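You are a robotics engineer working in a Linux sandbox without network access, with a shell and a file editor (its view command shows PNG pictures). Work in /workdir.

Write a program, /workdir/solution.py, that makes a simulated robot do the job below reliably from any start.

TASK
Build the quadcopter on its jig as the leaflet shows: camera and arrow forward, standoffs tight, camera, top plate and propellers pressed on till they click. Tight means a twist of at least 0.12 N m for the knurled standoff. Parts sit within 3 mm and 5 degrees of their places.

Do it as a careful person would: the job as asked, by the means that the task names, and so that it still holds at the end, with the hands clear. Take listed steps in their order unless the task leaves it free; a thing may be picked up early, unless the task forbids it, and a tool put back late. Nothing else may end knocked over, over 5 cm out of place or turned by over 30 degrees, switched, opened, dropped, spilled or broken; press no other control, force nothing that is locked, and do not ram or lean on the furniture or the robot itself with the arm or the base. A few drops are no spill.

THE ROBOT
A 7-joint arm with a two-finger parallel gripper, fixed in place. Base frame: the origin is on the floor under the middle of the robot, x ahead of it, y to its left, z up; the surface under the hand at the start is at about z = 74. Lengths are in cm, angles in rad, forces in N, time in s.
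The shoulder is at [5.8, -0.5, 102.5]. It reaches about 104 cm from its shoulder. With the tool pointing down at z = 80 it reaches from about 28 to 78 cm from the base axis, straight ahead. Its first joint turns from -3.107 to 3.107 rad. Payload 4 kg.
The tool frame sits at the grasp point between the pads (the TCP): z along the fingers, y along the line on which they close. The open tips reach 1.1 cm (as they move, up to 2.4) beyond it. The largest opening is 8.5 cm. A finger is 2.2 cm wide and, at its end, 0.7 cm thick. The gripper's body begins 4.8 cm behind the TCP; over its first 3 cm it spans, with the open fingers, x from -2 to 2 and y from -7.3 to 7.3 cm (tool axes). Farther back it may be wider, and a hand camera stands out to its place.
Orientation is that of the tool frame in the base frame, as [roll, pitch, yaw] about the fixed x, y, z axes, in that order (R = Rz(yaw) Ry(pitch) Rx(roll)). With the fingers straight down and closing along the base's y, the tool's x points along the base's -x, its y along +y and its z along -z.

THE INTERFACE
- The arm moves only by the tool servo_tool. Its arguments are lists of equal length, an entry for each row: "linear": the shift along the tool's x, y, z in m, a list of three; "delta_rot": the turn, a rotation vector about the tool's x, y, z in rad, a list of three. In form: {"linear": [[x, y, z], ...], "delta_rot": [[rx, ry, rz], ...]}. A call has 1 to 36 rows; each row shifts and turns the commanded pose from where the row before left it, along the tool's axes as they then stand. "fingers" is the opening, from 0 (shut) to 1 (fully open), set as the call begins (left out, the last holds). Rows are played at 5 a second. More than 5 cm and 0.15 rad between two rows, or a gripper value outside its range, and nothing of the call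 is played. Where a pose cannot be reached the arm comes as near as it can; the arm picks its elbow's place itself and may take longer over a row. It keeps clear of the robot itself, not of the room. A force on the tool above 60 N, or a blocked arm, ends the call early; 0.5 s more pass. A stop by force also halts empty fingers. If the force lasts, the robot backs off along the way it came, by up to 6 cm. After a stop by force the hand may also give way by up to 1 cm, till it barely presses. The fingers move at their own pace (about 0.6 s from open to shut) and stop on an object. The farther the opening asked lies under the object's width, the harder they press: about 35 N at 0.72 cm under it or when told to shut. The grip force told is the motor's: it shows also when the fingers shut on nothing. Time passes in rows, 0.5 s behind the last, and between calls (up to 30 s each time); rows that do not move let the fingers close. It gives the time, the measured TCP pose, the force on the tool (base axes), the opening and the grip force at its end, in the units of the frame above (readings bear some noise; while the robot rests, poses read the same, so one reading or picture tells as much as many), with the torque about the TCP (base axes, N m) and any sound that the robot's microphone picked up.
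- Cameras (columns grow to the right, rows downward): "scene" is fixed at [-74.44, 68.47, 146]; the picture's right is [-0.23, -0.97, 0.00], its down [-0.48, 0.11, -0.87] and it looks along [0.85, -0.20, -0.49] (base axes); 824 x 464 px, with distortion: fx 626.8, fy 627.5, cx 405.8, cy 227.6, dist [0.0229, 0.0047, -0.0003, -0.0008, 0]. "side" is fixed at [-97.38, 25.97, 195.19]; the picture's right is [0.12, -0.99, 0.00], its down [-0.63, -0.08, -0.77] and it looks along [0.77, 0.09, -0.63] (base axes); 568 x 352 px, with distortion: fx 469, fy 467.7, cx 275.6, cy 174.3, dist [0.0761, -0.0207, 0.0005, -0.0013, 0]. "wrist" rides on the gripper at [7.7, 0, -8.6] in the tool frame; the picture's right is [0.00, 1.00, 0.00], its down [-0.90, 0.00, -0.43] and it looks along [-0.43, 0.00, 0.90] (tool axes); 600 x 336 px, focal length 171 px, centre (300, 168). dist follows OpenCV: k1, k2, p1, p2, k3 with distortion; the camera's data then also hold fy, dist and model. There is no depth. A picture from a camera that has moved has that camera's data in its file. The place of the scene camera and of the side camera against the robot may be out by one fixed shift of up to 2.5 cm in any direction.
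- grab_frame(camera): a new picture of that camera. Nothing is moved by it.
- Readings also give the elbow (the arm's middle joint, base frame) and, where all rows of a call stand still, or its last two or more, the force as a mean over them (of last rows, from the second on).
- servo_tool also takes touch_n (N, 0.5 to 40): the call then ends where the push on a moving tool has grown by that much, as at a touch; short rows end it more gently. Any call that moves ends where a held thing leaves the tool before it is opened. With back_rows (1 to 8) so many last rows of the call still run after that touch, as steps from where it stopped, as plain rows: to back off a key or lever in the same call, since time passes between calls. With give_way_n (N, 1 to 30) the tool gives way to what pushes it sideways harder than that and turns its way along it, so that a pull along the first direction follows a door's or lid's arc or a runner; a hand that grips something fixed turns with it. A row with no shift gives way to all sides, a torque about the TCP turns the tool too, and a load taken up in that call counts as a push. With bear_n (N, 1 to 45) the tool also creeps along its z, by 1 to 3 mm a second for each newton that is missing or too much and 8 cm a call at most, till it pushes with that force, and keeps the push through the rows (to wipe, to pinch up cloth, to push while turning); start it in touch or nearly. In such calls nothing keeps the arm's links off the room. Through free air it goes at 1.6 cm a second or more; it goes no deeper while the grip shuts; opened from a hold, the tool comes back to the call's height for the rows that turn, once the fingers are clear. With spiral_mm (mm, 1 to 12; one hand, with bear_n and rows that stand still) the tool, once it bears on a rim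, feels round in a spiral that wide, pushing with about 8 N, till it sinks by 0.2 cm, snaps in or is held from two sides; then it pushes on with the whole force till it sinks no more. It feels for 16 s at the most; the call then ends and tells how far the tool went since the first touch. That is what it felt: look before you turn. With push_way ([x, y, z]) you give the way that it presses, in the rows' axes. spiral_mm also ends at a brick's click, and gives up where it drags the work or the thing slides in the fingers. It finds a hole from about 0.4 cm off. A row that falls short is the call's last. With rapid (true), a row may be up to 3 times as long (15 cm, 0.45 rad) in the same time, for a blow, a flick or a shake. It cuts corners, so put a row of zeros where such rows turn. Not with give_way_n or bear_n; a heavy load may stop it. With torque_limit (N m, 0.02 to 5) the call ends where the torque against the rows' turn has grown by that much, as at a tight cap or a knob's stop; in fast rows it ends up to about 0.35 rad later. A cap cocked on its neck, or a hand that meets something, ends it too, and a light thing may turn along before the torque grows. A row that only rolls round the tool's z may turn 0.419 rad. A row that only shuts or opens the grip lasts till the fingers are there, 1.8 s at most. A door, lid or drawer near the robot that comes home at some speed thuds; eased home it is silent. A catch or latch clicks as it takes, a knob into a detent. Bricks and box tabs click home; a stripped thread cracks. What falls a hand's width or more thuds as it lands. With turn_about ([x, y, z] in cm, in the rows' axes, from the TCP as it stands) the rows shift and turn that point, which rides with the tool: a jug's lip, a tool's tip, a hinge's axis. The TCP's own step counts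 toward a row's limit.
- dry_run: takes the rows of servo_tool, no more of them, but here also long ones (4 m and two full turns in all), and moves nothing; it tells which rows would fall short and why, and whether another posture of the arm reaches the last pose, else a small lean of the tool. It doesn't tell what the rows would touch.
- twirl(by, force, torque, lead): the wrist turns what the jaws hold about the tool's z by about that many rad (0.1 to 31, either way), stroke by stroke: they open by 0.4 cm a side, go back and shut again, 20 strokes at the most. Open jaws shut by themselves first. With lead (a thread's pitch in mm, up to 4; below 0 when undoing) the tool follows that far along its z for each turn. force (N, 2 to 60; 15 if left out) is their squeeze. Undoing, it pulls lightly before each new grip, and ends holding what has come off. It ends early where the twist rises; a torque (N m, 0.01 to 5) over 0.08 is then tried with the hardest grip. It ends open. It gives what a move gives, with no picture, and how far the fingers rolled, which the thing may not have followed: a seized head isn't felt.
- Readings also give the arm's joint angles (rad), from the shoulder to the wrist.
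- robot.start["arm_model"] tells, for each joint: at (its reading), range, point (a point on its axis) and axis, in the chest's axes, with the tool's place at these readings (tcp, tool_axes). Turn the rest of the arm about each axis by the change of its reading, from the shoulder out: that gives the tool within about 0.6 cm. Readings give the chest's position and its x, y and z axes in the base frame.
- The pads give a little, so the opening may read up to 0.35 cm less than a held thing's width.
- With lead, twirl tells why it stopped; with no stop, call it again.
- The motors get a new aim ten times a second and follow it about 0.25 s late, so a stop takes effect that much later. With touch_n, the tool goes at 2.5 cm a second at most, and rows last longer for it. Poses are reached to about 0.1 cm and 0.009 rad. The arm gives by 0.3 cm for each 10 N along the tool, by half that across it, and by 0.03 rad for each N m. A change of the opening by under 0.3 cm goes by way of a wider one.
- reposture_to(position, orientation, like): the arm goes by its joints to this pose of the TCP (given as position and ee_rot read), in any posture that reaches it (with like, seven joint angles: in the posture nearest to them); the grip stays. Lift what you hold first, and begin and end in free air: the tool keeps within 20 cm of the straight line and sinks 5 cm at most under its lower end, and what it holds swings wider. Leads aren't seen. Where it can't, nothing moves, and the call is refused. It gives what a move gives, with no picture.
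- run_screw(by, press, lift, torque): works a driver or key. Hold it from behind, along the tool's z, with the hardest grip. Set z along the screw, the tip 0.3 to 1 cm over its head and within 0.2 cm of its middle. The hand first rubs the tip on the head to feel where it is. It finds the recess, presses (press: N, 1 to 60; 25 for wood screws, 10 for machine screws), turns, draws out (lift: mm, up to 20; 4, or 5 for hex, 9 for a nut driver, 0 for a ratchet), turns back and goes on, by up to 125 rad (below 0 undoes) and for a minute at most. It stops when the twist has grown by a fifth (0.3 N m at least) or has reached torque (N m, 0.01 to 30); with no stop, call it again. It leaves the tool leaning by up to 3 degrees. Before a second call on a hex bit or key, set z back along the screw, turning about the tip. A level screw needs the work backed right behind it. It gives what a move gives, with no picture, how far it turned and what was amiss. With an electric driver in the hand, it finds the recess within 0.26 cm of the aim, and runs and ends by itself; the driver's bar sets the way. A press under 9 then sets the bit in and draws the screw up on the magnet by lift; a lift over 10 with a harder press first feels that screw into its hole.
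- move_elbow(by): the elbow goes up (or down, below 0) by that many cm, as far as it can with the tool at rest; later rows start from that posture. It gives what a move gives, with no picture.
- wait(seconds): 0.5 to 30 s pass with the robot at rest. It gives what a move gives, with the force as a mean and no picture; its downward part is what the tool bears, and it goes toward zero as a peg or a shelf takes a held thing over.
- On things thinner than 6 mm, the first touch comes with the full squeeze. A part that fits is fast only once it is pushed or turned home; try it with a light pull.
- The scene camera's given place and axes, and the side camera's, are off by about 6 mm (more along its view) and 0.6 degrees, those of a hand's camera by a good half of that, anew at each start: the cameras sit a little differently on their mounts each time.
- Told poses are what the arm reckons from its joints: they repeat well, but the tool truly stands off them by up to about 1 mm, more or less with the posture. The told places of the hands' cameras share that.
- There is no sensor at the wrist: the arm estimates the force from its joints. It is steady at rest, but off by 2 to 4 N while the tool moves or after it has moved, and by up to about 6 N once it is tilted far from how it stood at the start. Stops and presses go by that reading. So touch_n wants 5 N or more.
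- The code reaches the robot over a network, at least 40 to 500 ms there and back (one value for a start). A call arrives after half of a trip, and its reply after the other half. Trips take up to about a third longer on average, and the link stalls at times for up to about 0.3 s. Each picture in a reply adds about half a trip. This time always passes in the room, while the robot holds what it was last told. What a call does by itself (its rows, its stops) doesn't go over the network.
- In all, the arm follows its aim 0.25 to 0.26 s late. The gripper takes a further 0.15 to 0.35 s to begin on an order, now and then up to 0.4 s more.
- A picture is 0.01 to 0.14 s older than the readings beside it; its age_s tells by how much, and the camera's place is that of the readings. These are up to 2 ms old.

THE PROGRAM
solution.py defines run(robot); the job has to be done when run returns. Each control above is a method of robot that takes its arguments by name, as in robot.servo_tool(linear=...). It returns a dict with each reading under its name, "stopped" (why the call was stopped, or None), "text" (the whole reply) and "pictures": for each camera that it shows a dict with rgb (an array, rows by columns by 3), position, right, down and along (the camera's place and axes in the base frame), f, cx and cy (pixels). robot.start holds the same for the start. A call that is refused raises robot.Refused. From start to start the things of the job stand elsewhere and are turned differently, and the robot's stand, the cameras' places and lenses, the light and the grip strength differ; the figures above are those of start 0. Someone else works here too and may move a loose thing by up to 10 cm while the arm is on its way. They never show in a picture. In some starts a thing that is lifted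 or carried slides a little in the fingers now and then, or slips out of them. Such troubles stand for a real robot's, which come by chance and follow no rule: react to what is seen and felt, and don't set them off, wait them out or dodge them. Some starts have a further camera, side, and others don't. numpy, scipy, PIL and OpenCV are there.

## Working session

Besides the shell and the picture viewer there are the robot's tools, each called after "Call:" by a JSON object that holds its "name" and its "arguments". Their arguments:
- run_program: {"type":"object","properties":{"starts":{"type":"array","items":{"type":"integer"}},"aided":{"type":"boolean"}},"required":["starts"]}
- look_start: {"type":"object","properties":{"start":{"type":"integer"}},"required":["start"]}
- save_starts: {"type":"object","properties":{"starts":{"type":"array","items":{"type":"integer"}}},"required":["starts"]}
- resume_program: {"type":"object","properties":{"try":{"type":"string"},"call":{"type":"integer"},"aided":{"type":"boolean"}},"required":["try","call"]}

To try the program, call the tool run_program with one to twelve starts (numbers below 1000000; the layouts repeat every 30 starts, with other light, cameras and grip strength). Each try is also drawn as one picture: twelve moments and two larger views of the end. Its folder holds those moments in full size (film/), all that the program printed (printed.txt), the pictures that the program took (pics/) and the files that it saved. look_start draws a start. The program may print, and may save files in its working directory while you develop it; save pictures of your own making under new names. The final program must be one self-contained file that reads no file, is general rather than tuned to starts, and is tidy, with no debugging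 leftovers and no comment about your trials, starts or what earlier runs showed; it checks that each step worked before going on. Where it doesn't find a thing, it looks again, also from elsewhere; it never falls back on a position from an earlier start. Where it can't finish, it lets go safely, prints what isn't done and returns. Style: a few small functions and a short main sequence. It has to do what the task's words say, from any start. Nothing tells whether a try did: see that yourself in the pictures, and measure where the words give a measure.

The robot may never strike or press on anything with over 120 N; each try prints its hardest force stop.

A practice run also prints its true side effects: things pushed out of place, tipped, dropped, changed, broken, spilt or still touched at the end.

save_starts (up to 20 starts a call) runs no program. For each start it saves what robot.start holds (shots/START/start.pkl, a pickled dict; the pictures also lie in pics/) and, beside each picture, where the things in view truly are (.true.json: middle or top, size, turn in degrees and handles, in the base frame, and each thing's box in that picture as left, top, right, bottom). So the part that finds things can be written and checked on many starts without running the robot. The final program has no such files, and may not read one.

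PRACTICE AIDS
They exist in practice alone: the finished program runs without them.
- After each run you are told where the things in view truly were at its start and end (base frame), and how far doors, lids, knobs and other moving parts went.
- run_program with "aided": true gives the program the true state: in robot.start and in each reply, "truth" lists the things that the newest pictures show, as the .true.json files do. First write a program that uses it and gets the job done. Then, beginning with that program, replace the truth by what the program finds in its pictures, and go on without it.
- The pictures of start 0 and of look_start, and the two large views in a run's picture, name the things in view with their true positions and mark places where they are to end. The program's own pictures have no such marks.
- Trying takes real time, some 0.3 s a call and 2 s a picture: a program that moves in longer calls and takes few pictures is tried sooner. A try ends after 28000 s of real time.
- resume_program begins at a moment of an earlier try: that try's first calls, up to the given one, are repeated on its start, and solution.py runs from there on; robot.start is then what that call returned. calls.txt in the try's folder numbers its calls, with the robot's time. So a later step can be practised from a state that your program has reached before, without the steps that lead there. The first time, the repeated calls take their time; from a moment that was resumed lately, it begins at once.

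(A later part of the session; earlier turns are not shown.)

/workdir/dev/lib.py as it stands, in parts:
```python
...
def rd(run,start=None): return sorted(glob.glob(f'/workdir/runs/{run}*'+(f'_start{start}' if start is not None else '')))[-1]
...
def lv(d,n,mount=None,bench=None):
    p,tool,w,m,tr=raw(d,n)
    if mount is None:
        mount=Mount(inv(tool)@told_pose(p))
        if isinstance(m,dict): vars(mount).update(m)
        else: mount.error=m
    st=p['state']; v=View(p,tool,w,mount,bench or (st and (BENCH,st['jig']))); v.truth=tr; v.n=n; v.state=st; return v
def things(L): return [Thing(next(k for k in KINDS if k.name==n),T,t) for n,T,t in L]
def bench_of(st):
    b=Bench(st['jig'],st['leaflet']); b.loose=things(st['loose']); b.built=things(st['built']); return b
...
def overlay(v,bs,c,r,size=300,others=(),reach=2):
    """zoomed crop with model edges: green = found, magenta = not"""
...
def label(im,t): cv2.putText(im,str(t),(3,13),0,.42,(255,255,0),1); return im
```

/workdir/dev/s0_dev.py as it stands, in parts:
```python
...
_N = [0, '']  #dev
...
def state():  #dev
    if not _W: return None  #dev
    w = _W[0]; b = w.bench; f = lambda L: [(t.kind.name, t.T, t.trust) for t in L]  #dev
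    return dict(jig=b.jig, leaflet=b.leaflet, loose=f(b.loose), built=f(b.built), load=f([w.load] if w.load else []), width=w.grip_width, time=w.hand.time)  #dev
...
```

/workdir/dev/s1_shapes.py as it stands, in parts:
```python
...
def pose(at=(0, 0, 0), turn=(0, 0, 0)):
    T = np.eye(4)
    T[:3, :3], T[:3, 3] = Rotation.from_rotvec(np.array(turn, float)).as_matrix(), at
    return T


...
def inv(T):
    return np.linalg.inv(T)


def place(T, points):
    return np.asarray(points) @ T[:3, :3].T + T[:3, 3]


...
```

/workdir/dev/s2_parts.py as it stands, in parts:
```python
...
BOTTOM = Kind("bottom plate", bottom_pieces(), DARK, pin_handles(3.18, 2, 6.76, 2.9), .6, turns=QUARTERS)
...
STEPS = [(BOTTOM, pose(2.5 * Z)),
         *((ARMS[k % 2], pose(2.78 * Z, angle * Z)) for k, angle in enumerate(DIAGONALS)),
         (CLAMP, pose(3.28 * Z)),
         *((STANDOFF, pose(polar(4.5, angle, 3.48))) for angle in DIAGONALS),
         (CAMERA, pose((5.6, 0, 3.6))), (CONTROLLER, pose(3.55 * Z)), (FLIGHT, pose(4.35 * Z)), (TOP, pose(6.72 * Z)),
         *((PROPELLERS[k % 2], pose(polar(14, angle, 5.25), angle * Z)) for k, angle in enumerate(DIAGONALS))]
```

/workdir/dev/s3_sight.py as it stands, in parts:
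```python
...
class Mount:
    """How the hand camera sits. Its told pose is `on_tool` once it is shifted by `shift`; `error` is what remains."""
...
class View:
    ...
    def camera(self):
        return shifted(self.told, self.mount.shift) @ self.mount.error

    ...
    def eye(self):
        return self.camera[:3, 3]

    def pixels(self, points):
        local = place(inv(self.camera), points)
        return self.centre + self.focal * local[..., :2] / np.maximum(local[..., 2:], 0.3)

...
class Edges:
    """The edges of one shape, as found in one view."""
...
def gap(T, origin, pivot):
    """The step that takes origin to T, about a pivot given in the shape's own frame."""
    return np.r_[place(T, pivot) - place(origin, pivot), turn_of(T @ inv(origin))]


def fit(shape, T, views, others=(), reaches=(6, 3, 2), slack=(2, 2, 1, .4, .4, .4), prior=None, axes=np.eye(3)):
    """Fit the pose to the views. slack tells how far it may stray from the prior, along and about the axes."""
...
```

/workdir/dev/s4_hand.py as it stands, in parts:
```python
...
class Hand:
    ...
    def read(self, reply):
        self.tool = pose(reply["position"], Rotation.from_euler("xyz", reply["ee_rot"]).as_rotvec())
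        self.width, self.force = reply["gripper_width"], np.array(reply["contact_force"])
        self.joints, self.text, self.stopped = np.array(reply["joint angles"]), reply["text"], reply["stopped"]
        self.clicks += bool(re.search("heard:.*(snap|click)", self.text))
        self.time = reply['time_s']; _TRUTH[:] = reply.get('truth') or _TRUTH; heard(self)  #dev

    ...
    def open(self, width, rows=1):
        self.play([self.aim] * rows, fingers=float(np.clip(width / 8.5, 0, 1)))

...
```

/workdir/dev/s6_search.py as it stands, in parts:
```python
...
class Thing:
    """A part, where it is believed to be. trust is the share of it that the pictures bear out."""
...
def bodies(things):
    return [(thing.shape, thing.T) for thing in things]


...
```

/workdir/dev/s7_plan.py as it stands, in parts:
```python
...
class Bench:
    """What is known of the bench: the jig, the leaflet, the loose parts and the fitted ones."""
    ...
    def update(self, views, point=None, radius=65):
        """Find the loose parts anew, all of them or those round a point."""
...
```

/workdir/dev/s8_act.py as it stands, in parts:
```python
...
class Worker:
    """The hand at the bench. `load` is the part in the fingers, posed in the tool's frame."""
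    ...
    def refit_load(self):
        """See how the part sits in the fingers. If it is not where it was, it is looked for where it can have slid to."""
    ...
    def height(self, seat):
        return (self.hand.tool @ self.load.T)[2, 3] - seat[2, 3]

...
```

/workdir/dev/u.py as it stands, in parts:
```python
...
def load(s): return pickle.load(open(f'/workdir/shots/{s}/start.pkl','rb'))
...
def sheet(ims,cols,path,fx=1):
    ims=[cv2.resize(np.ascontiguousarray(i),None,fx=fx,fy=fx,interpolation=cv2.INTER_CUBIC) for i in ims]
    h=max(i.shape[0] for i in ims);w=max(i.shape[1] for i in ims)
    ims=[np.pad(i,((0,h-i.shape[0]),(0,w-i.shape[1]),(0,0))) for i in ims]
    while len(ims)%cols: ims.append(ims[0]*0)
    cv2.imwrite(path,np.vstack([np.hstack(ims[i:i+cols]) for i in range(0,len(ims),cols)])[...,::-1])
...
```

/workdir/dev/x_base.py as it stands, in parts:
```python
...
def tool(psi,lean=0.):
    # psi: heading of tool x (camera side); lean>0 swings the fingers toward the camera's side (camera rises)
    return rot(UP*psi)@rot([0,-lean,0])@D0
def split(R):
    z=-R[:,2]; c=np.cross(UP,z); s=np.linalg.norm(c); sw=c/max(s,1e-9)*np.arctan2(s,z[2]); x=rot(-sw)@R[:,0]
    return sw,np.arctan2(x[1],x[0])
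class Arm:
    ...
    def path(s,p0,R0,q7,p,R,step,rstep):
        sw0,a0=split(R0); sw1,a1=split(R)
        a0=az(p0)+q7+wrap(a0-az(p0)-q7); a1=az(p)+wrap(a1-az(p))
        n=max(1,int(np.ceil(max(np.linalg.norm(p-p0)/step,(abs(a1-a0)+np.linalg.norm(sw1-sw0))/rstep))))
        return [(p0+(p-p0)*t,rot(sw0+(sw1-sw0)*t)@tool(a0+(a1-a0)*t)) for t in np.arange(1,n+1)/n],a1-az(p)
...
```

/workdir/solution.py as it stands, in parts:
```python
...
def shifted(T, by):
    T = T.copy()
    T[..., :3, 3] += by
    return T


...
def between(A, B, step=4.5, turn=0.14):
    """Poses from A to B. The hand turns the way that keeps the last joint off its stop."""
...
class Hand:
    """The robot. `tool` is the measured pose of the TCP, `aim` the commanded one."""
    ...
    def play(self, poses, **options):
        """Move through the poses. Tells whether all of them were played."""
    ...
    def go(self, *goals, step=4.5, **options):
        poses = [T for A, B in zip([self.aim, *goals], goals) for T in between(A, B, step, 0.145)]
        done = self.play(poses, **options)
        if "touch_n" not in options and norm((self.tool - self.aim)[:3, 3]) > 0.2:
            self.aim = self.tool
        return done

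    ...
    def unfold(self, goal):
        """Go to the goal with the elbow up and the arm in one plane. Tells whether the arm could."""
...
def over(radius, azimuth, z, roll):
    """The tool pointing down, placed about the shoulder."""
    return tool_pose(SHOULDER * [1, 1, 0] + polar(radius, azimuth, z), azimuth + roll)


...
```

```bash
cd /workdir/dev && cat s4_hand.py; head -5 ../runs/017_start16/calls.txt | cut -c1-200; grep -n spiral ../runs/017_start16/calls.txt | head -5 | cut -c1-250
```

```text
# ---------------------------------------------------------------- the arm

SHOULDER = np.array([6, 0, 102.5])
UPPER_ARM, FOREARM, WRIST = 42.1, 31.4, 30.95
NEAREST, FARTHEST = 25.5, 72.5
DOWN = pose(turn=np.pi * X)


def bearing(T):
    """The direction in which the arm stretches out for this pose of the tool."""
    wrist = place(T, -WRIST * Z) - SHOULDER
    return np.arctan2(wrist[1], wrist[0])


def lean_and_heading(T):
    lean = swing(Z, -T[:3, 2])
    ahead = pose(turn=-lean) @ T[:, 0]
    return lean, np.arctan2(ahead[1], ahead[0])


def tool_pose(at, heading, lean=(0, 0, 0)):
    return pose(at, lean) @ yawed(heading) @ DOWN


def between(A, B, step=4.5, turn=0.14):
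    """Poses from A to B. The hand turns the way that keeps the last joint off its stop."""
    (lean_a, heading_a), (lean_b, heading_b) = lean_and_heading(A), lean_and_heading(B)
    heading_a, heading_b = (bearing(T) + wrap(h - bearing(T)) for T, h in ((A, heading_a), (B, heading_b)))
    if abs(wrap(heading_b - heading_a)) < 0.1 and norm((B - A)[:3, 3]) < 10:
        heading_b = heading_a + wrap(heading_b - heading_a)
    angle = abs(heading_b - heading_a) + norm(lean_b - lean_a)
    count = int(max(norm((B - A)[:3, 3]) / step, angle / turn)) + 1
    return [tool_pose((A + t * (B - A))[:3, 3], heading_a + t * (heading_b - heading_a), lean_a + t * (lean_b - lean_a))
            for t in np.arange(1, count + 1) / count]


class Hand:
    """The robot. `tool` is the measured pose of the TCP, `aim` the commanded one."""

    def __init__(self, robot):
        self.robot, self.clicks = robot, 0
        self.read(robot.start)
        self.aim, self.mount = self.tool, Mount(inv(self.tool) @ told_pose(robot.start["pictures"]["wrist"]))

    def read(self, reply):
        self.tool = pose(reply["position"], Rotation.from_euler("xyz", reply["ee_rot"]).as_rotvec())
        self.width, self.force = reply["gripper_width"], np.array(reply["contact_force"])
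        self.joints, self.text, self.stopped = np.array(reply["joint angles"]), reply["text"], reply["stopped"]
        self.clicks += bool(re.search("heard:.*(snap|click)", self.text))
        self.time = reply['time_s']; _TRUTH[:] = reply.get('truth') or _TRUTH; heard(self)  #dev

    def rows(self, poses):
        steps = [inv(A) @ B for A, B in zip([self.aim, *poses], poses)]
        return dict(linear=[(S[:3, 3] / 100).tolist() for S in steps], delta_rot=[turn_of(S).tolist() for S in steps])

    def play(self, poses, **options):
        """Move through the poses. Tells whether all of them were played."""
        for first in range(0, len(poses), 36):
            chunk = poses[first:first + 36]
            self.read(self.robot.servo_tool(**self.rows(chunk), **options))
            if self.stopped or "out of reach" in self.text:
                self.aim = self.tool
                return False
            self.aim = chunk[-1]
        return True

    def go(self, *goals, step=4.5, **options):
        poses = [T for A, B in zip([self.aim, *goals], goals) for T in between(A, B, step, 0.145)]
        done = self.play(poses, **options)
        if "touch_n" not in options and norm((self.tool - self.aim)[:3, 3]) > 0.2:
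            self.aim = self.tool
        return done

    def open(self, width, rows=1):
        self.play([self.aim] * rows, fingers=float(np.clip(width / 8.5, 0, 1)))

    def look(self, bench=None):
        """Take a picture. It is taken in free air, where the tool is at its aim."""
        reply = self.robot.grab_frame(camera="wrist")
        keep(reply, self)  #dev
        if self.twisted: note(' joints', self.joints.round(2))  #dev
        view = View(reply["pictures"]["wrist"], self.tool, self.width, self.mount, bench)
        self.aim = self.tool = view.tool
        return view

    @property
    def twisted(self):
        return abs(self.joints[2]) > 0.7 or abs(self.joints[4]) > 1.3 or abs(self.joints[6]) > 3

    def unfold(self, goal):
        """Go to the goal with the elbow up and the arm in one plane. Tells whether the arm could."""
        like = [bearing(goal), 0.4, 0, 1.4, 0, 1.3, wrap(lean_and_heading(goal)[1] - bearing(goal))]
        angles = Rotation.from_matrix(goal[:3, :3]).as_euler("xyz")
        try:
            self.read(self.robot.reposture_to(position=goal[:3, 3].tolist(), orientation=angles.tolist(), like=like))
        except self.robot.Refused:
            note('refused', self.joints.round(2), str(__import__('sys').exc_info()[1])[:200])  #dev
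            return False
        self.aim = self.tool
        return True
1 6.9 s reposture_to
2 8.1 s servo_tool
3 8.4 s grab_frame
4 11.5 s servo_tool
5 11.8 s grab_frame
```

```bash
cd /workdir/dev && cat s3_sight.py
```

```text
# ---------------------------------------------------------------- pictures

# Hue, hue tolerance, saturation range and brightness range of each paint; the bench has brightness 1.
LOOKS = np.array([[2, 9, .55, 1, .25, 9], [218, 12, .5, 1, .25, 9], [135, 25, .25, 1, .15, 9], [22, 6, .6, 1, .5, 9],
                  [0, 180, 0, .45, 0, .5], [45, 9, .39, 1, .2, 9], [48, 22, .11, .33, .45, 9], [0, 180, 0, .2, 1.15, 9],
                  [0, 180, 0, .1, .65, 9], [35, 30, .06, .25, .7, 9], [0, 180, 0, 1, 0, 9]], np.float32)
BINS = 72, 30, 30


def to_hsv(colours):
    return cv2.cvtColor(np.float32(colours).reshape(1, -1, 3), cv2.COLOR_RGB2HSV).reshape(colours.shape)


def likeness(hsv, paint):
    """How much the colours look like the paint, from 0 to 1."""
    hue, sat, bright = np.moveaxis(hsv, -1, 0)
    middle, spread, sat_low, sat_high, low, high = np.moveaxis(LOOKS[paint], -1, 0)
    return (ramp(abs((hue - middle + 180) % 360 - 180), spread + 9, spread)
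            * ramp(sat, 0.55 * sat_low - 0.01, sat_low) * ramp(sat, sat_high + 0.15, sat_high)
            * ramp(bright, 0.6 * low - 0.01, low) * ramp(bright, 1.45 * high, high))


def colour_codes(colours):
    """Number each colour by its bin. Code 0 is kept for pixels that tell nothing."""
    hue, sat, bright = np.moveaxis(to_hsv(colours), -1, 0)
    bins = [np.int32(share * n) for share, n in zip((hue / 360, sat, np.sqrt(bright / 2)), BINS)]
    return np.uint16(1 + np.ravel_multi_index(bins, BINS, mode="clip"))


def colour_tables():
    """For each paint and colour code: the likeness, and how much it speaks for or against the paint being there."""
    hue, sat, root = (np.indices(BINS).reshape(3, -1) + 0.5) / np.array(BINS)[:, None]
    like = np.array([likeness(np.c_[360 * hue, sat, 2 * root ** 2], paint) for paint in PAINTS])
    plain = 1 - like[VIVID].max(0)
    gain = like - (1 - like) * (0.25 + 0.75 * plain)
    gain[BRIGHT] = np.maximum(gain[BRIGHT], ramp(2 * root ** 2, 1.3, 1.5) - 1)
    gain[WHITE] = plain * (1.1 + 0.4 * like[WHITE]) - 0.5
    gain[PAPER] = 1 - 2 * plain * (1 - like[PAPER])
    gain[GREY] = 1 - 2 * like[PAPER]
    return (np.float32(np.pad(table, ((0, 0), (1, 0)))) for table in (like, gain))


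LIKE, GAIN = colour_tables()


def told_pose(picture):
    axes = np.c_[picture["right"], picture["down"], picture["along"]]
    return pose(picture["position"], Rotation.from_matrix(axes).as_rotvec())


class Mount:
    """How the hand camera sits. Its told pose is `on_tool` once it is shifted by `shift`; `error` is what remains."""

    def __init__(self, on_tool):
        self.on_tool, self.shift, self.error = on_tool, np.zeros(3), np.eye(4)

    def tie(self, views):
        """Make the camera's told poses agree with the tool's."""
        A = np.vstack([np.c_[view.reading[:3, :3], -np.eye(3)[:, :2]] for view in views])
        b = np.concatenate([(view.told - view.reading)[:3, 3] for view in views])
        at, self.shift[:2] = np.split(np.linalg.lstsq(A, b, rcond=None)[0], [3])
        turns = Rotation.from_matrix([(inv(view.reading) @ view.told)[:3, :3] for view in views])
        self.on_tool = pose(at, turns.mean().as_rotvec())


class View:
    """A picture of the hand camera."""

    def __init__(self, picture, reading, width, mount, bench=None):
        self.rgb, self.told, self.reading, self.mount = np.uint8(picture["rgb"]), told_pose(picture), reading, mount
        self.tool = shifted(self.told, mount.shift) @ inv(mount.on_tool)
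        self.hand = hand_shape(round(width, 1), False), self.tool
        self.focal, self.centre = picture["f"], np.array([picture["cx"], picture["cy"]]) - 0.5
        self.size = np.array(self.rgb.shape[1::-1])
        self.open = self.cover([self.hand], margin=3) == 0
        colours = self.rgb[self.open if bench is None else self.open & (self.cover([bench]) > 0)][::7]
        colours = np.float32(colours if len(colours) > 300 else self.rgb[self.open][::7])
        level = colours.mean(1)
        plain = (level >= np.percentile(level, 30)) & (np.ptp(colours, axis=1) < 0.25 * level)
        self.white = np.median(colours[plain] if plain.any() else colours, axis=0) + 1
        self.codes = colour_codes(self.rgb / self.white) * self.open

    @property
    def camera(self):
        return shifted(self.told, self.mount.shift) @ self.mount.error

    @property
    def eye(self):
        return self.camera[:3, 3]

    def pixels(self, points):
        local = place(inv(self.camera), points)
        return self.centre + self.focal * local[..., :2] / np.maximum(local[..., 2:], 0.3)

    def shows(self, pixels, margin=1):
        return ((pixels >= margin) & (pixels <= self.size - 1 - margin)).all(-1)

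    def colours(self, pixels):
        grid = np.float32(pixels).reshape(len(pixels), -1, 2)
        rgb = cv2.remap(self.rgb, grid, None, cv2.INTER_LINEAR, borderMode=cv2.BORDER_REPLICATE)
        return rgb.reshape(pixels.shape[:-1] + (3,)) / self.white

    def lookup(self, image, points):
        """The image's values where the points appear, 0 outside the picture."""
        pixels = self.pixels(points)
        column, row = np.moveaxis(np.clip(pixels + 0.5, 0, self.size - 1).astype(int), -1, 0)
        return image[row, column] * self.shows(pixels)

    def cover(self, things, margin=0, paints=PAINTS):
        """The pixels that the things' pieces of these paints take up."""
        mask = np.zeros(self.size[::-1], np.uint8)
        for shape, T in things:
            for corners in (corners for corners, paint in shape.pieces if paint in paints):
                rim = np.int32(np.clip(self.pixels(place(T, corners)), -3e4, 3e4).round())
                cv2.fillConvexPoly(mask, cv2.convexHull(rim), 1)
        return cv2.dilate(mask, np.ones((2 * margin + 1,) * 2))

    def disregard(self, things):
        """Leave out what the things explain. Bright colours on their dark pieces belong to something else."""
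        bright = LIKE[BRIGHT].max(0)[self.codes] > 0.5
        self.codes[(self.cover(things, 1, [*BRIGHT, PAPER]) > 0) | (self.cover(things, 1) > bright)] = 0

    def confine(self, things):
        self.codes[self.cover(things) == 0] = 0

    def cast(self, things, points):
        """Distance to and paint of what is seen first toward each point."""
        rays = unit(points - self.eye)
        first, paints = np.full(len(rays), np.inf), np.full(len(rays), GREY)
        for shape, T in things:
            distance, paint = shape.cast(place(inv(T), self.eye), rays @ T[:3, :3])
            paints = np.where(distance < first, paint, paints)
            first = np.minimum(first, distance)
        return first, paints


# ---------------------------------------------------------------- fitting shapes to edges

def outline(shape, T, view, others):
    """The shape's edge points that the view can see, with their outward normals and the paints on both sides."""
    eye = place(inv(T), view.eye)
    sight = unit(shape.edge - eye)
    left, right = (sight * shape.left).sum(1), (sight * shape.right).sum(1)
    crease = (np.maximum(left, right) < -0.25) & ((shape.left * shape.right).sum(1) < 0.5)
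    index = np.flatnonzero(((left * right < 0) | crease) & (shape.edge_paint != MIXED))
    points = place(T, shape.edge[index])
    keep = view.shows(view.pixels(points), 3) & (norm(np.cross(shape.along[index], sight[index])) > 0.3)
    index, points = index[keep], points[keep]
    out = unit(np.cross(shape.along[index], sight[index]))
    out *= np.sign((out * (shape.left + shape.right)[index]).sum(1))[:, None]
    out = out @ T[:3, :3].T
    distance = norm(points - view.eye)
    pixel = (distance / view.focal)[:, None] * out
    probes = np.vstack([points - 0.1 * pixel, points - 1.3 * pixel, points + 1.3 * pixel])
    own, paints = (a.reshape(3, -1) for a in view.cast([(shape, T)], probes))
    wide = np.vstack([points - 2 * pixel, points + 2 * pixel])
    foreign, beyond = (a.reshape(2, -1) for a in view.cast([view.hand, *others], wide))
    inner, outer = shape.edge_paint[index], np.where(own[2] < foreign[1], paints[2], beyond[1])
    keep = (own[0] > distance - 0.15) & (foreign.min(0) > distance - 0.1) & (paints[1] == inner) & (outer != MIXED)
    keep &= (outer != inner) | (crease[index] & np.isin(inner, (BEIGE, WHITE, ORANGE)))
    return index[keep], out[keep], inner[keep], outer[keep]


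def find_edges(view, points, out, inner, outer, reach):
    """Search the picture across each edge. Gives pixels, image normals, offsets along them and weights."""
    pixels = view.pixels(points)
    along = unit(view.pixels(points + 0.01 * np.cross(out, unit(points - view.eye))) - pixels)
    normal = along[:, ::-1] * [1, -1]
    normal *= np.sign(((view.pixels(points + 0.01 * out) - pixels) * normal).sum(1))[:, None]
    steps = np.arange(-reach - 2, reach + 2.1, 0.5)
    line = pixels[:, None] + steps[:, None] * normal[:, None]
    colours = view.colours(line[:, :, None] + np.outer([-0.7, 0, 0.7], [1, 1]) * along[:, None, None]).mean(2)
    like = likeness(to_hsv(colours), inner[:, None])
    slope = norm(colours[:, 2:] - colours[:, :-2])
    before, here, after = slope[:, 2:-4], slope[:, 3:-3], slope[:, 4:-2]
    inside, outside = like[:, 1:-7], like[:, 7:-1]
    step = np.where((inner == outer)[:, None], 0.5 * inside * outside, inside * (1 - 0.85 * outside))
    quality = (here >= before) * (here > after) * here / (here + 0.15) * (0.05 + step)
    best = (quality * np.exp(-0.5 * (steps[4:-4] / reach) ** 2)).argmax(1)
    at = np.arange(len(points)), best
    bend = np.minimum(before[at] - 2 * here[at] + after[at], -1e-6)
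    offset = steps[4:-4][best] + np.clip(0.25 * (before[at] - after[at]) / bend, -0.25, 0.25)
    return pixels, normal, offset, quality[at]


class Edges:
    """The edges of one shape, as found in one view."""

    def __init__(self, shape, T, view, others, reach):
        self.view = view
        self.index, out, inner, outer = outline(shape, T, view, others)
        self.points = shape.edge[self.index]
        self.found = self.normal = np.zeros((0, 2))
        self.quality = np.zeros(0)
        if len(out):
            pixels, self.normal, offset, self.quality = find_edges(view, place(T, self.points), out, inner, outer, reach)
            self.found = pixels + offset[:, None] * self.normal

    def misfit(self, T):
        return ((self.view.pixels(place(T, self.points)) - self.found) * self.normal).sum(1)

    def slopes(self, T, pivot):
        """How the misfit changes with the shape's pose (about the pivot) and with the camera's mount."""
        camera, points = self.view.camera, place(T, self.points)
        local = place(inv(camera), points)
        push = np.c_[self.normal, -(self.normal * local[:, :2]).sum(1) / local[:, 2]] * self.view.focal / local[:, 2:]
        world = push @ camera[:3, :3].T
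        return np.c_[world, np.cross(points - pivot, world)], -np.c_[push, np.cross(local, push)]

    def weights(self, misfit, scale):
        return self.quality / (1 + (misfit / scale) ** 2) ** 2


def nudged(T, step, pivot):
    return pose(pivot + step[:3], step[3:]) @ pose(-pivot) @ T


def gap(T, origin, pivot):
    """The step that takes origin to T, about a pivot given in the shape's own frame."""
    return np.r_[place(T, pivot) - place(origin, pivot), turn_of(T @ inv(origin))]


def fit(shape, T, views, others=(), reaches=(6, 3, 2), slack=(2, 2, 1, .4, .4, .4), prior=None, axes=np.eye(3)):
    """Fit the pose to the views. slack tells how far it may stray from the prior, along and about the axes."""
    prior = T if prior is None else prior
    spring = np.kron(np.eye(2), axes.T) / np.array(slack)[:, None]
    spring = spring.T @ spring
    for reach in reaches:
        found = [Edges(shape, T, view, others, reach) for view in views]
        for scale in (reach, 0.5 * reach, 0.4 * reach):
            pivot = place(T, shape.middle)
            H, g = spring.copy(), spring @ gap(T, prior, shape.middle)
            for edges in found:
                misfit, J = edges.misfit(T), edges.slopes(T, pivot)[0]
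                weighted = J.T * edges.weights(misfit, scale)
                H, g = H + weighted @ J, g + weighted @ misfit
            T = nudged(T, -np.linalg.solve(H, g), pivot)
    return T, support(found, T)


def support(found, T):
    """The share of the expected edges that the pictures bear out."""
    hits = [ramp(e.quality, 0.05, 0.3) * ramp(abs(e.misfit(T)), 1.3, 0.5) for e in found]
    return sum(h.sum() for h in hits) / (sum(map(len, hits)) + 5)
```

```bash
cd /workdir/dev && cat > t.py <<'E'
from lib import *
L=[]
for s,n in ((16,67),(16,68),(2,83),(16,54),(16,61),(16,47)):
    d=rd('017',s); v=lv(d,n); b=bench_of(v.state); ld=things(v.state['load'])[0]; T=v.tool@ld.T
    c=place(T,(4.5,0,0))
    im=overlay(v,[(ld.shape,T)]+[(t.shape,t.T) for t in b.built[:1]],c,5,size=560,others=[])
    p=v.pixels(c); k=280/(5*v.focal/((c-v.eye)@v.camera[:3,2]))
    for x in (2.157,4.5):
        q=(v.pixels(place(T,(x,0,.5)))-p)*k+280; cv2.drawMarker(im,(int(q[0]),int(q[1])),(255,255,0),cv2.MARKER_CROSS,9)
    L.append(label(im,f'{s} {n}'))
sheet(L,3,'/tmp/a.png',1)
E
OMP_NUM_THREADS=1 python3 t.py
```

```text
(no output)
```

View /tmp/a.png

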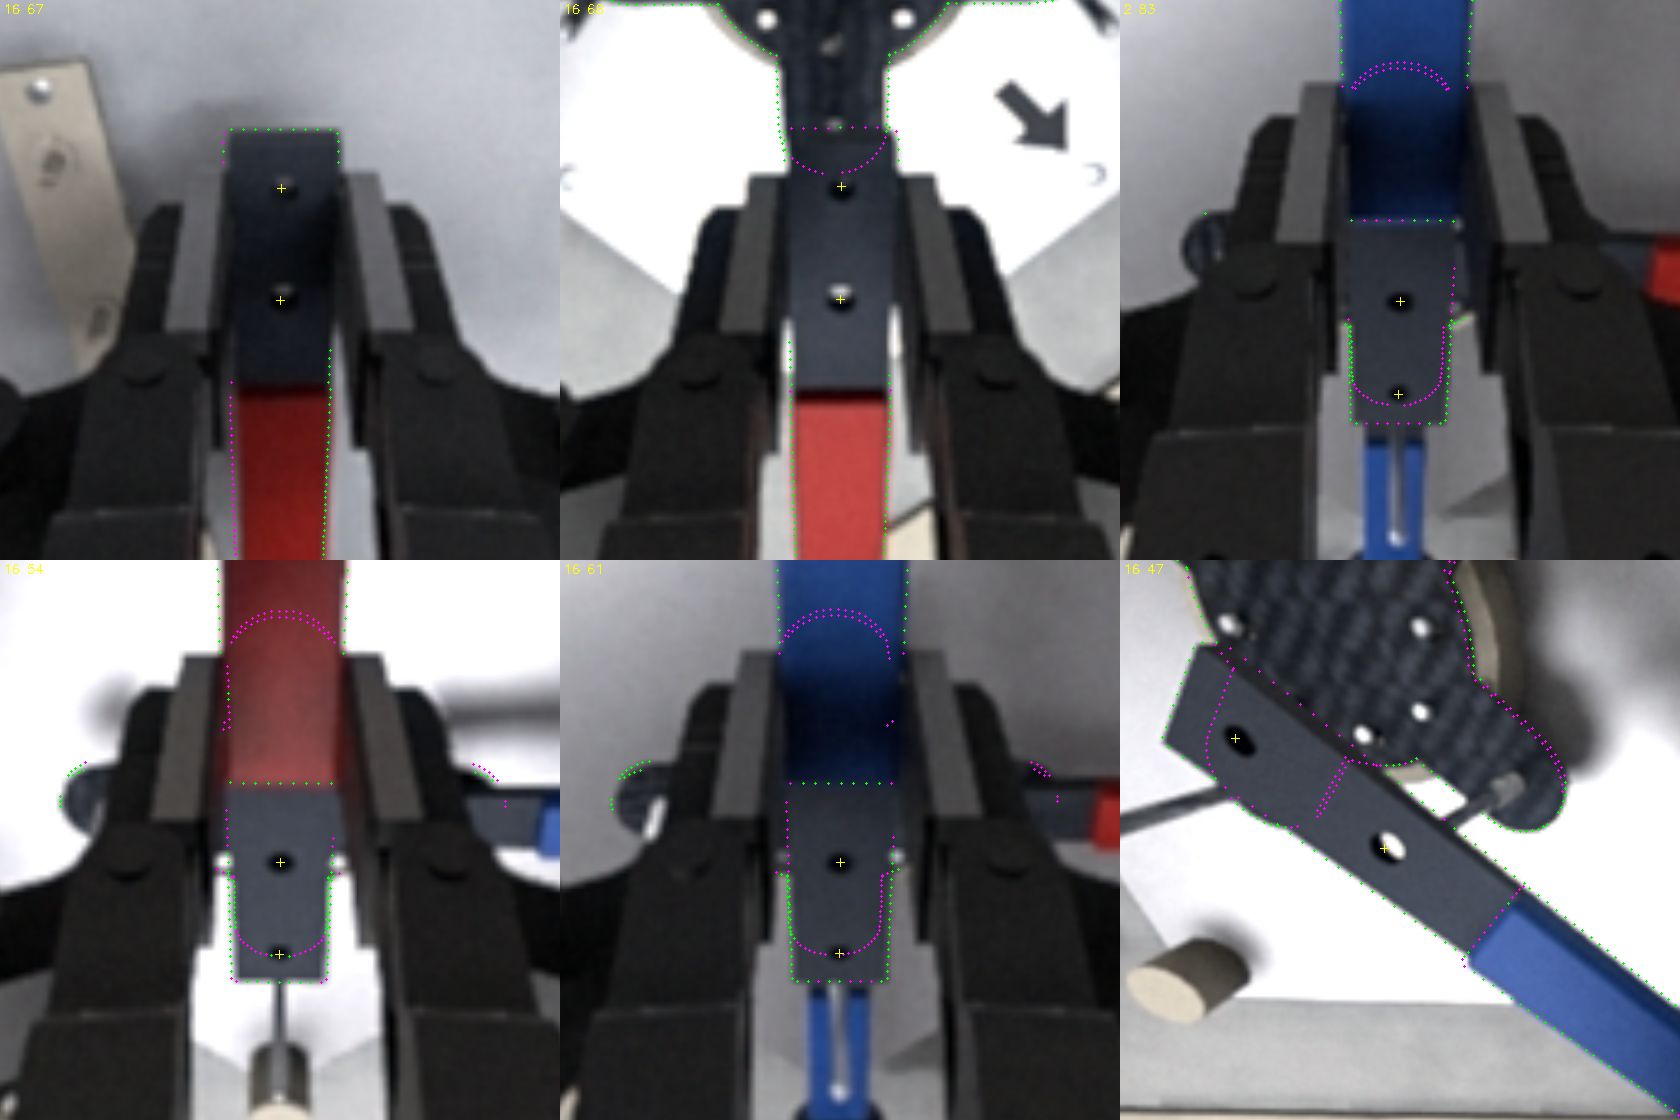

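```bash
cd /workdir/dev && cat mk.sh && cat > x_reach.py <<'E'
def run(robot):
    hand = Hand(robot)
    f = lambda: '(%.1f %.1f %.1f)' % tuple((hand.tool - hand.aim)[:3, 3] * 10)
    for r, az, roll in ((62, .7, 2), (50, -.3, 0)):
        hand.unfold(over(50, az, 100, 0))
        for rep in range(4):
            hand.go(over(r - 10, az - .3, 92, 0))
            T = over(r, az, 88, roll)
            hand.play([t for t in between(hand.aim, T)]); out = [f()]
            hand.play([hand.aim]); out.append('still' + f())
            hand.play([hand.aim]); out.append('still' + f())
            for k in range(4):
                hand.play([shifted(hand.aim, -0.25 * Z)], touch_n=7); out.append(f())
            for k in range(3):
                hand.play([shifted(hand.aim, -0.25 * j * Z) for j in range(1, 5)], touch_n=7); out.append('L' + f())
            for k in range(2):
                e = (hand.tool - hand.aim)[:3, 3] * [1, 1, 0]; A = hand.aim
                hand.play([shifted(A, -e - 0.25 * Z)], touch_n=7); out.append('C(%.1f %.1f %.1f)' % tuple((hand.tool - shifted(A, -.25 * Z))[:3, 3] * 10)); hand.play([shifted(A, -.25 * Z)]); out.append(f())
            print(' '.join(out))
E
./mk.sh x_reach.py; tail -3 ../solution.py | cut -c1-80
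```

```text
#!/bin/bash
# mk.sh [extra.py] : dev build ; mk.sh final : strip dev lines
cd /workdir/dev
if [ "$1" = final ]; then cat s[1-9]_*.py | grep -v '#dev$' > ../solution.py; else cat s1_*.py s0_dev.py s[2-9]_*.py $1 > ../solution.py; fi
python3 -c "import ast;ast.parse(open('../solution.py').read())" && wc -l ../solution.py
1898 ../solution.py
                e = (hand.tool - hand.aim)[:3, 3] * [1, 1, 0]; A = hand.aim
                hand.play([shifted(A, -e - 0.25 * Z)], touch_n=7); out.append('C
            print(' '.join(out))
```

Call:
{"name": "run_program", "arguments": {"starts": [16], "aided": true}}

```text
start 16: the program ran to its end; ended at 174 s after 122 calls; force stops 0; side effects: none; picture: runs/018_start16/film.png
truly, at the start (base frame, cm): studded bottom plate middle [55.8, 26.6, 78.2], turned 70.0 degrees; red motor arm middle [27.8, 52.0, 77.1], turned 138.0 degrees; blue motor arm middle [53.0, 48.8, 76.2], turned 119.0 degrees; red motor arm middle [16.3, 71.9, 75.6], turned 37.0 degrees; blue motor arm middle [39.2, 65.4, 76.9], turned 178.0 degrees; clamp plate middle [75.2, 7.2, 75.1], turned -101.0 degrees; blue speed controller board middle [58.3, 24.6, 75.6], turned -39.0 degrees; green flight controller board middle [69.6, 17.5, 74.4], turned -24.0 degrees; knurled standoff middle [31.0, 58.0, 76.1], turned 2.0 degrees; knurled standoff middle [32.1, 79.4, 75.6], turned 45.0 degrees; knurled standoff middle [43.8, 54.7, 75.6], turned -155.0 degrees; knurled standoff middle [51.9, 60.9, 75.6], turned 116.0 degrees; orange nose camera middle [67.2, 38.9, 75.1], turned -25.0 degrees; antenna top plate middle [86.4, 13.2, 74.9], turned 59.0 degrees; red propeller middle [19.0, 61.2, 74.8], turned -148.0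 degrees; blue propeller middle [43.9, 18.9, 74.9], turned 109.0 degrees
truly, at the end (base frame, cm): studded bottom plate middle [55.8, 26.6, 78.2], turned 70.0 degrees; red motor arm middle [27.8, 52.0, 77.1], turned 138.0 degrees; blue motor arm middle [53.0, 48.8, 76.2], turned 119.0 degrees; red motor arm middle [16.3, 71.9, 75.6], turned 37.0 degrees; blue motor arm middle [39.2, 65.4, 76.9], turned 178.0 degrees; clamp plate middle [75.2, 7.2, 75.1], turned -101.0 degrees; blue speed controller board middle [58.3, 24.6, 75.6], turned -39.0 degrees; green flight controller board middle [69.6, 17.5, 74.4], turned -24.0 degrees; knurled standoff middle [31.0, 58.0, 76.1], turned 2.0 degrees; knurled standoff middle [32.1, 79.4, 75.6], turned 45.0 degrees; knurled standoff middle [43.8, 54.7, 75.6], turned -155.0 degrees; knurled standoff middle [51.9, 60.9, 75.6], turned 116.0 degrees; orange nose camera middle [67.2, 38.9, 75.1], turned -25.0 degrees; antenna top plate middle [86.4, 13.2, 74.9], turned 59.0 degrees; red propeller middle [19.0, 61.2, 74.8], turned -148.0 degrees; blue propeller middle [43.9, 18.9, 74.9], turned 109.0 degrees
(0.2 0.1 -0.3) still(0.1 -0.0 -0.4) still(0.1 -0.0 -0.3) (0.2 0.2 -0.3) (0.1 0.2 0.0) (0.6 0.5 0.2) (0.4 -0.0 -0.2) L(-0.0 0.4 -1.0) L(-0.0 0.5 -0.5) L(0.2 0.6 -0.7) C(-0.1 -0.7 -0.3) (0.2 0.4 -0.3) C(-0.4 -0.6 -0.8) (-0.2 -0.1 -0.5)
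(1.0 0.7 -0.6) still(0.6 0.7 -1.0) still(0.6 0.7 -1.0) (0.3 -0.0 -1.7) (0.6 0.2 -1.5) (0.8 0.5 -1.7) (0.6 0.3 -1.0) L(0.8 0.7 -1.0) L(0.4 0.2 -1.5) L(1.0 0.5 -1.5) C(-0.5 -0.2 -1.0) (0.5 0.7 -1.3) C(0.2 -0.4 -0.9) (0.3 0.9 -1.6)
(-0.2 0.7 -1.1) still(-0.3 0.3 -1.2) still(-0.3 0.3 -1.2) (-0.4 0.2 -0.9) (-0.3 0.1 -0.2) (-0.1 0.2 -1.4) (-0.1 0.4 -0.8) L(-0.1 -0.4 -0.9) L(0.2 -0.1 -0.5) L(-0.0 0.1 -1.0) C(-0.0 0.1 -0.7) (-0.0 0.2 -0.4) C(-0.1 -0.7 -0.8) (-0.3 -0.3 -0.6)
(0.7 0.1 -1.6) still(0.4 -0.1 -2.1) still(0.4 -0.1 -2.0) (0.7 -0.5 -1.9) (0.3 -0.3 -1.2) (0.5 -0.2 -2.2) (0.8 -0.3 -1.7) L(0.2 -0.1 -1.8) L(-0.2 -0.0 -1.8) L(-0.0 0.4 -1.9) C(0.1 -0.0 -1.9) (0.2 0.1 -1.6) C(-0.0 0.1 -1.4) (-0.0 0.2 -1.4)
(0.5 0.6 -0.5) still(0.5 1.0 -0.1) still(0.4 1.0 -0.1) (0.5 0.9 0.0) (0.4 0.7 0.6) (0.8 0.8 0.2) (0.4 0.7 -0.3) L(0.3 0.8 0.3) L(0.4 0.8 -0.3) L(0.1 0.9 0.0) C(0.1 -0.9 -0.1) (0.8 0.6 0.1) C(-0.3 -0.2 0.3) (-0.1 0.7 0.3)
(0.0 -0.6 -0.1) still(0.2 0.7 -0.2) still(0.2 0.7 -0.2) (0.0 0.6 0.2) (0.3 0.7 0.0) (0.2 0.7 -0.2) (0.1 0.6 -0.1) L(0.0 0.8 -0.5) L(0.4 0.5 -0.3) L(0.4 0.6 -0.2) C(0.2 0.5 0.3) (0.4 0.5 0.5) C(0.4 0.4 -0.4) (0.4 0.4 -0.2)
(0.3 1.1 0.0) still(0.3 1.1 -0.2) still(0.3 1.1 -0.2) (0.3 1.0 0.2) (0.3 1.1 -0.6) (0.3 1.2 -0.5) (0.5 1.0 0.1) L(0.3 1.0 0.2) L(0.5 0.9 -0.7) L(0.6 0.9 0.2) C(-0.6 -0.1 -0.3) (-0.1 0.9 0.1) C(-0.2 -0.5 -0.2) (0.1 0.5 0.0)
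(0.3 1.0 0.1) still(0.1 0.6 0.1) still(0.1 0.6 0.1) (-0.6 0.9 -0.4) (-0.5 0.5 0.2) (-0.1 0.5 -0.1) (0.0 0.5 0.2) L(0.1 0.2 0.2) L(0.0 0.7 -0.2) L(0.1 0.9 -0.1) C(-0.7 -0.1 0.4) (-0.1 0.8 0.6) C(-0.4 -0.4 -0.4) (0.1 0.9 -0.4)
```

```bash
cd /workdir/dev && cat > t.py <<'E'
from lib import *
import re
for s in map(int,sys.argv[2:]):
    d=rd(sys.argv[1],s); L=open(d+'/log.txt').read().split('\n'); ns=[]; cur=''
    for l in L:
        m=re.match(r'\[(\d+)\] +(.*)',l)
        if not m: continue
        n,t=int(m[1]),m[2]
        if t.startswith('=='): cur=t[3:].split(' t ')[0]
        if cur in('bottom plate','blue arm','red arm','clamp plate','standoff') and t.startswith(('down','end')) and (n,t[:1]) not in ns: ns.append((n,t[:1]))
        if cur=='bottom plate' and t.startswith(('down','after')): rel=t[:22]
    out=[]
    for n,w in ns[1:20]:
        v=lv(d,n); b=bench_of(v.state); T0=b.airframe[0].T
        ld=[(t.shape,v.tool@t.T) for t in things(v.state['load'])]
        done=b.built[1:]+([b.airframe[len(b.built)]] if w=='e' and b.built else [])
        others=b.fixed+bodies(done)+ld
        T,sh=fit(BOTTOM.shape,T0,[v],others,(3,2,2),(.1,.1,1e-4,1e-4,1e-4,.02))
        e=Edges(BOTTOM.shape,T,v,others,2); g=gap(T,T0,np.zeros(3))
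        out.append('%s%d(%.1f %.1f y%.1f n%d)'%(w,n,g[0]*10,g[1]*10,np.degrees(g[5]),len(e.points)*sh))
    print(s,rel,' '.join(out))
E
OMP_NUM_THREADS=1 python3 t.py 017 16 2 0 8 15 19 12
```

```text
16 after [-0.4 -1.2 -0.7  e41(0.1 -0.8 y0.1 n147) d47(0.0 -0.6 y0.3 n64) e48(-0.2 0.4 y-0.1 n106) d54(-0.5 -0.1 y-0.1 n10) e55(1.0 0.1 y0.0 n70) d61(0.4 -0.1 y0.3 n12) e62(0.3 1.0 y0.3 n60) d68(0.0 0.1 y0.2 n60) d69(-0.0 0.2 y0.2 n4) d70(-0.0 0.3 y-0.5 n5) d76(-0.2 -0.1 y-0.0 n2) d77(0.1 -0.0 y0.1 n1) d78(0.1 -0.0 y-0.1 n1) d84(0.0 -0.1 y-0.1 n0) d85(0.0 -0.0 y-0.1 n1) e86(-0.0 -0.3 y-0.1 n2) e89(-0.0 0.1 y-0.2 n2) d104(-0.1 -0.2 y-0.1 n1) d105(-0.1 -0.2 y-0.2 n1)
2 down [0.6 -0.3 -0.5 -0 e54(0.2 -0.0 y0.3 n168) d60(0.3 -0.1 y0.2 n141) e61(0.2 0.1 y0.0 n168) d73(-0.3 -0.2 y0.2 n3) e74(0.3 0.3 y0.2 n73) e77(0.1 0.2 y0.0 n119) d83(-0.2 0.2 y0.1 n1) e84(-0.0 0.9 y0.1 n69) e87(0.1 1.0 y0.4 n96) d93(0.3 0.6 y0.2 n66) e94(0.8 0.2 y0.4 n85) d100(0.1 -0.2 y0.1 n61) e101(0.2 -0.2 y0.0 n2) d107(0.0 0.0 y0.0 n0) e108(-0.1 -0.0 y0.3 n2) d114(-0.5 0.1 y1.0 n8) e115(-0.7 -0.1 y0.6 n7) d127(-0.0 -0.2 y-0.2 n2) e128(0.0 0.0 y0.0 n0)
0 down [0.5 -0.1 0.1 -0. e47(0.2 0.0 y0.0 n175) d53(0.3 -0.4 y0.0 n131) e54(0.1 0.7 y-0.2 n147) d66(0.2 0.4 y-0.4 n41) e67(-0.2 -0.1 y-0.2 n63) e70(-0.0 -0.1 y-0.1 n146) d76(-0.0 -0.0 y-0.0 n7) e77(-0.1 0.4 y-0.2 n64) e80(-0.5 0.7 y-0.0 n96) d86(-0.5 0.0 y-0.2 n74) e87(-0.1 0.0 y-0.4 n89) d93(-0.1 -0.1 y-0.2 n19) e94(-0.3 0.3 y-0.0 n0) d100(-0.1 0.2 y0.1 n4) e101(-0.1 0.4 y-0.1 n5) d107(0.0 0.0 y0.0 n0) e108(-0.5 -0.0 y0.2 n8) d120(0.0 0.0 y0.0 n0) e121(0.0 0.0 y0.0 n0)
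8 down [0.1 0.4 -0.8 0.2 e48(0.3 -0.1 y0.0 n203) d54(-1.5 -1.3 y-0.1 n144) e55(-0.3 -0.6 y0.1 n174) d61(0.3 -0.0 y-0.2 n89) e62(0.8 -0.7 y-0.2 n127) d68(0.9 -0.1 y-0.2 n75) e69(1.8 0.8 y0.2 n89) d83(0.5 0.0 y0.1 n45) e84(0.9 -0.0 y0.4 n73) e87(0.6 -0.7 y0.3 n70) d93(0.3 -0.2 y0.5 n16) e94(-0.0 0.0 y-0.1 n2) d100(0.1 0.2 y0.1 n3) e101(0.3 0.4 y-0.2 n2) d107(0.0 0.0 y0.0 n0) e108(-0.1 0.2 y-0.1 n3) d114(0.0 0.0 y0.0 n0) e115(0.0 0.0 y0.0 n0) d142(0.2 -1.0 y-0.2 n2)
15 after [-0.2 0.6 -1.3 - e47(0.3 0.3 y0.3 n200) d53(0.4 0.3 y0.3 n133) e54(0.2 0.4 y0.0 n158) d60(0.4 0.6 y0.0 n125) e61(0.3 0.0 y-0.6 n118) d67(0.1 0.1 y-0.0 n6) e68(0.2 0.4 y-0.3 n61) d74(-0.0 -0.7 y-0.1 n61) e75(-0.3 0.0 y-0.1 n68) d81(0.4 0.0 y-0.4 n25) e82(-0.2 -0.5 y-0.1 n25) d88(-0.1 0.3 y0.2 n6) e89(-0.2 0.5 y0.4 n5) d95(0.0 0.0 y-0.0 n0) e96(-0.4 0.1 y0.2 n11) d102(0.2 -0.6 y0.6 n6) e103(0.0 0.0 y-0.0 n0) d115(0.4 -0.2 y-0.4 n6) e116(0.0 0.0 y-0.0 n0)
19 down [0.1 0.3 -0.8 -0. e51(0.3 -0.1 y0.0 n164) d57(0.3 -0.3 y0.0 n151) e58(0.1 0.1 y-0.1 n179) d64(0.3 0.0 y-0.2 n101) e65(0.3 0.0 y-0.3 n113) d71(0.5 0.1 y0.4 n90) e72(1.0 -0.5 y0.5 n85) d78(0.4 0.2 y0.0 n73) e79(0.7 0.1 y-0.0 n101) e82(0.6 -0.2 y0.1 n72) d88(0.1 0.6 y0.1 n9) e89(0.0 0.0 y-0.0 n0) d95(0.0 0.0 y-0.0 n0) e96(0.1 -0.0 y-0.0 n2) d102(-0.5 0.2 y0.5 n1) e103(0.0 0.0 y-0.0 n0) d109(-0.3 -0.2 y-0.3 n2) e110(0.0 0.0 y-0.0 n0) d116(0.0 0.0 y-0.0 n0)
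12 down [-0.6 0.3 -0.9 0. e47(0.5 -0.4 y0.1 n207) d53(0.2 -0.5 y0.0 n156) e54(0.2 0.0 y-0.3 n169) e57(0.2 -0.0 y-0.3 n158) d63(-0.4 -0.2 y0.0 n2) e64(0.9 0.2 y0.2 n75) d70(0.0 0.1 y-0.0 n1) e71(0.2 0.9 y0.1 n63) d77(0.3 0.1 y0.1 n58) e78(0.6 0.1 y0.1 n93) d84(0.6 -0.2 y-0.2 n33) e85(0.0 0.0 y-0.0 n0) d91(0.0 0.0 y-0.0 n0) e92(-0.1 0.4 y0.3 n3) d98(-0.5 0.2 y-0.5 n2) e99(-0.3 0.0 y-0.2 n3) d111(0.0 -0.3 y0.3 n3) e112(0.0 0.0 y-0.0 n0) d118(0.0 0.0 y-0.0 n0)
```

```bash
cd /workdir/dev && cat > x_res.py <<'E'
def resumed(robot, path):
    p, tool, w, m, tr, st = _pk.load(open(path, 'rb'))
    KS = {k.name: k for k, _ in STEPS}
    th = lambda L: [Thing(KS[n], T, t) for n, T, t in L]
    hand = Hand.__new__(Hand); hand.robot, hand.clicks = robot, 0
    hand.read(robot.start); hand.aim = hand.tool
    hand.mount = Mount(np.eye(4)); vars(hand.mount).update(m)
    b = Bench(st['jig'], st['leaflet']); b.loose, b.built = th(st['loose']), th(st['built'])
    wk = Worker(hand, b); wk.load = (th(st['load']) or [None])[0]; wk.grip_width = st['width']
    _N[0] = int(path[-7:-4]) - 1
    return wk
def tr(name):
    return [(u['centre'], u['yaw'], u.get('tilt')) for u in _TRUTH if name in u['name']]
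E
cat > callno.py <<'E'
import sys,glob
d=sorted(glob.glob(f'/workdir/runs/{sys.argv[1]}*_start{sys.argv[2]}'))[-1]
g=[l.split() for l in open(d+'/calls.txt') if 'grab_frame' in l]
for n in sys.argv[3:]: print(d.split('/')[-1],'picture',n,'is call',g[int(n)-1][:2])
E
python3 callno.py 017 16 68
cat > x_probe.py <<'E'
def run(robot):
    w = resumed(robot, '/workdir/runs/017_start16/v068.pkl'); hand = w.hand
    seat = w.bench.airframe[4].T
    w.refit_load()
    print(tr('bottom'))
    for axis in (X, Y):
        out = []
        for o in (0, .6, -.6, 1.2, -1.2, 1.8, -1.8, 2.4, -2.4, 3.0, -3.0):
            S = seat @ pose(0.1 * o * axis); G = S @ inv(w.load.T)
            hand.go(shifted(G, 5.0 * Z), step=.5)
            hand.go(shifted(G, 3.6 * Z), step=.25, touch_n=7)
            g = gap(hand.tool @ w.load.T, seat, 4.5 * X); loc = seat[:3, :3].T @ g[:3] * 10
            out.append('%.1f:(%.1f %.1f %.1f)%s' % (o, *loc, 'T' if hand.stopped else ''))
            hand.go(shifted(hand.aim, (5.0 - w.height(seat)) * Z), step=.5)
        print(' '.join(out)); hand.go(shifted(seat @ inv(w.load.T), 5.4 * Z)); w.refit_load(); print(tr('bottom'))
E
./mk.sh "x_res.py x_probe.py"
```

```text
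017_start16 picture 68 is call ['214', '385.6']
1907 ../solution.py
```

Call:
{"name": "resume_program", "arguments": {"try": "017_start16", "call": 213, "aided": true}}

```text
start 16: the program ran to its end; ended at 482 s after 71 calls; force stops 0; side effects: quad arm2 is still touched; picture: runs/019_start16/film.png
truly, at the start (base frame, cm): studded bottom plate middle [55.8, 26.6, 78.2], turned 70.0 degrees; red motor arm middle [27.8, 52.0, 77.1], turned 138.0 degrees; blue motor arm middle [53.0, 48.8, 76.2], turned 119.0 degrees; red motor arm middle [16.3, 71.9, 75.6], turned 37.0 degrees; blue motor arm middle [39.2, 65.4, 76.9], turned 178.0 degrees; clamp plate middle [75.2, 7.2, 75.1], turned -101.0 degrees; blue speed controller board middle [58.3, 24.6, 75.6], turned -39.0 degrees; green flight controller board middle [69.6, 17.5, 74.4], turned -24.0 degrees; knurled standoff middle [31.0, 58.0, 76.1], turned 2.0 degrees; knurled standoff middle [32.1, 79.4, 75.6], turned 45.0 degrees; knurled standoff middle [43.8, 54.7, 75.6], turned -155.0 degrees; knurled standoff middle [51.9, 60.9, 75.6], turned 116.0 degrees; orange nose camera middle [67.2, 38.9, 75.1], turned -25.0 degrees; antenna top plate middle [86.4, 13.2, 74.9], turned 59.0 degrees; red propeller middle [19.0, 61.2, 74.8], turned -148.0 degrees; blue propeller middle [43.9, 18.9, 74.9], turned 109.0 degrees
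truly, at the end (base frame, cm): studded bottom plate middle [50.8, 43.7, 78.9], turned 45.0 degrees; red motor arm middle [59.3, 43.7, 78.4], turned 0.0 degrees; blue motor arm middle [50.8, 52.2, 78.4], turned 90.0 degrees; red motor arm middle [42.4, 43.7, 83.9], turned -180.0 degrees; blue motor arm middle [50.8, 35.3, 78.4], turned -90.0 degrees; clamp plate middle [75.2, 7.2, 75.1], turned -101.0 degrees; blue speed controller board middle [58.4, 24.6, 75.6], turned -39.0 degrees; green flight controller board middle [69.6, 17.5, 74.4], turned -24.0 degrees; knurled standoff middle [31.0, 58.0, 76.1], turned 2.0 degrees; knurled standoff middle [32.1, 79.4, 75.6], turned 45.0 degrees; knurled standoff middle [43.8, 54.7, 75.6], turned -155.0 degrees; knurled standoff middle [51.9, 60.9, 75.6], turned 116.0 degrees; orange nose camera middle [67.2, 38.9, 75.1], turned -25.0 degrees; antenna top plate middle [86.4, 13.2, 74.9], turned 59.0 degrees; red propeller middle [19.0, 61.2, 74.8], turned -148.0 degrees; blue propeller middle [43.9, 18.9, 74.9], turned 109.0 degrees
[([50.8, 43.7, 78.9], 45.0, 0)]
0.0:(0.3 -0.9 43.7)T 0.6:(0.4 0.8 36.1) -0.6:(-0.8 0.6 44.4)T 1.2:(0.4 -0.1 35.7) -1.2:(-2.5 -0.1 44.5)T 1.8:(1.9 0.9 35.0) -1.8:(-1.9 0.5 44.3)T 2.4:(2.3 0.8 35.6) -2.4:(-2.6 0.6 44.3)T 3.0:(2.6 0.7 35.5) -3.0:(-3.9 0.2 44.5)T
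[([50.8, 43.7, 78.9], 45.0, 0)]
0.0:(-0.6 -0.6 44.4)T 0.6:(0.9 1.3 35.2) -0.6:(0.5 0.1 35.7) 1.2:(-0.1 2.2 44.3)T -1.2:(0.8 -0.7 35.8) 1.8:(-0.3 1.8 44.3)T -1.8:(-0.3 -1.1 44.2)T 2.4:(-0.1 2.0 44.3)T -2.4:(0.2 -2.1 44.2)T 3.0:(-0.2 2.5 44.2)T -3.0:(-0.0 -3.0 44.3)T
[([50.8, 43.7, 78.9], 45.0, 0)]
```

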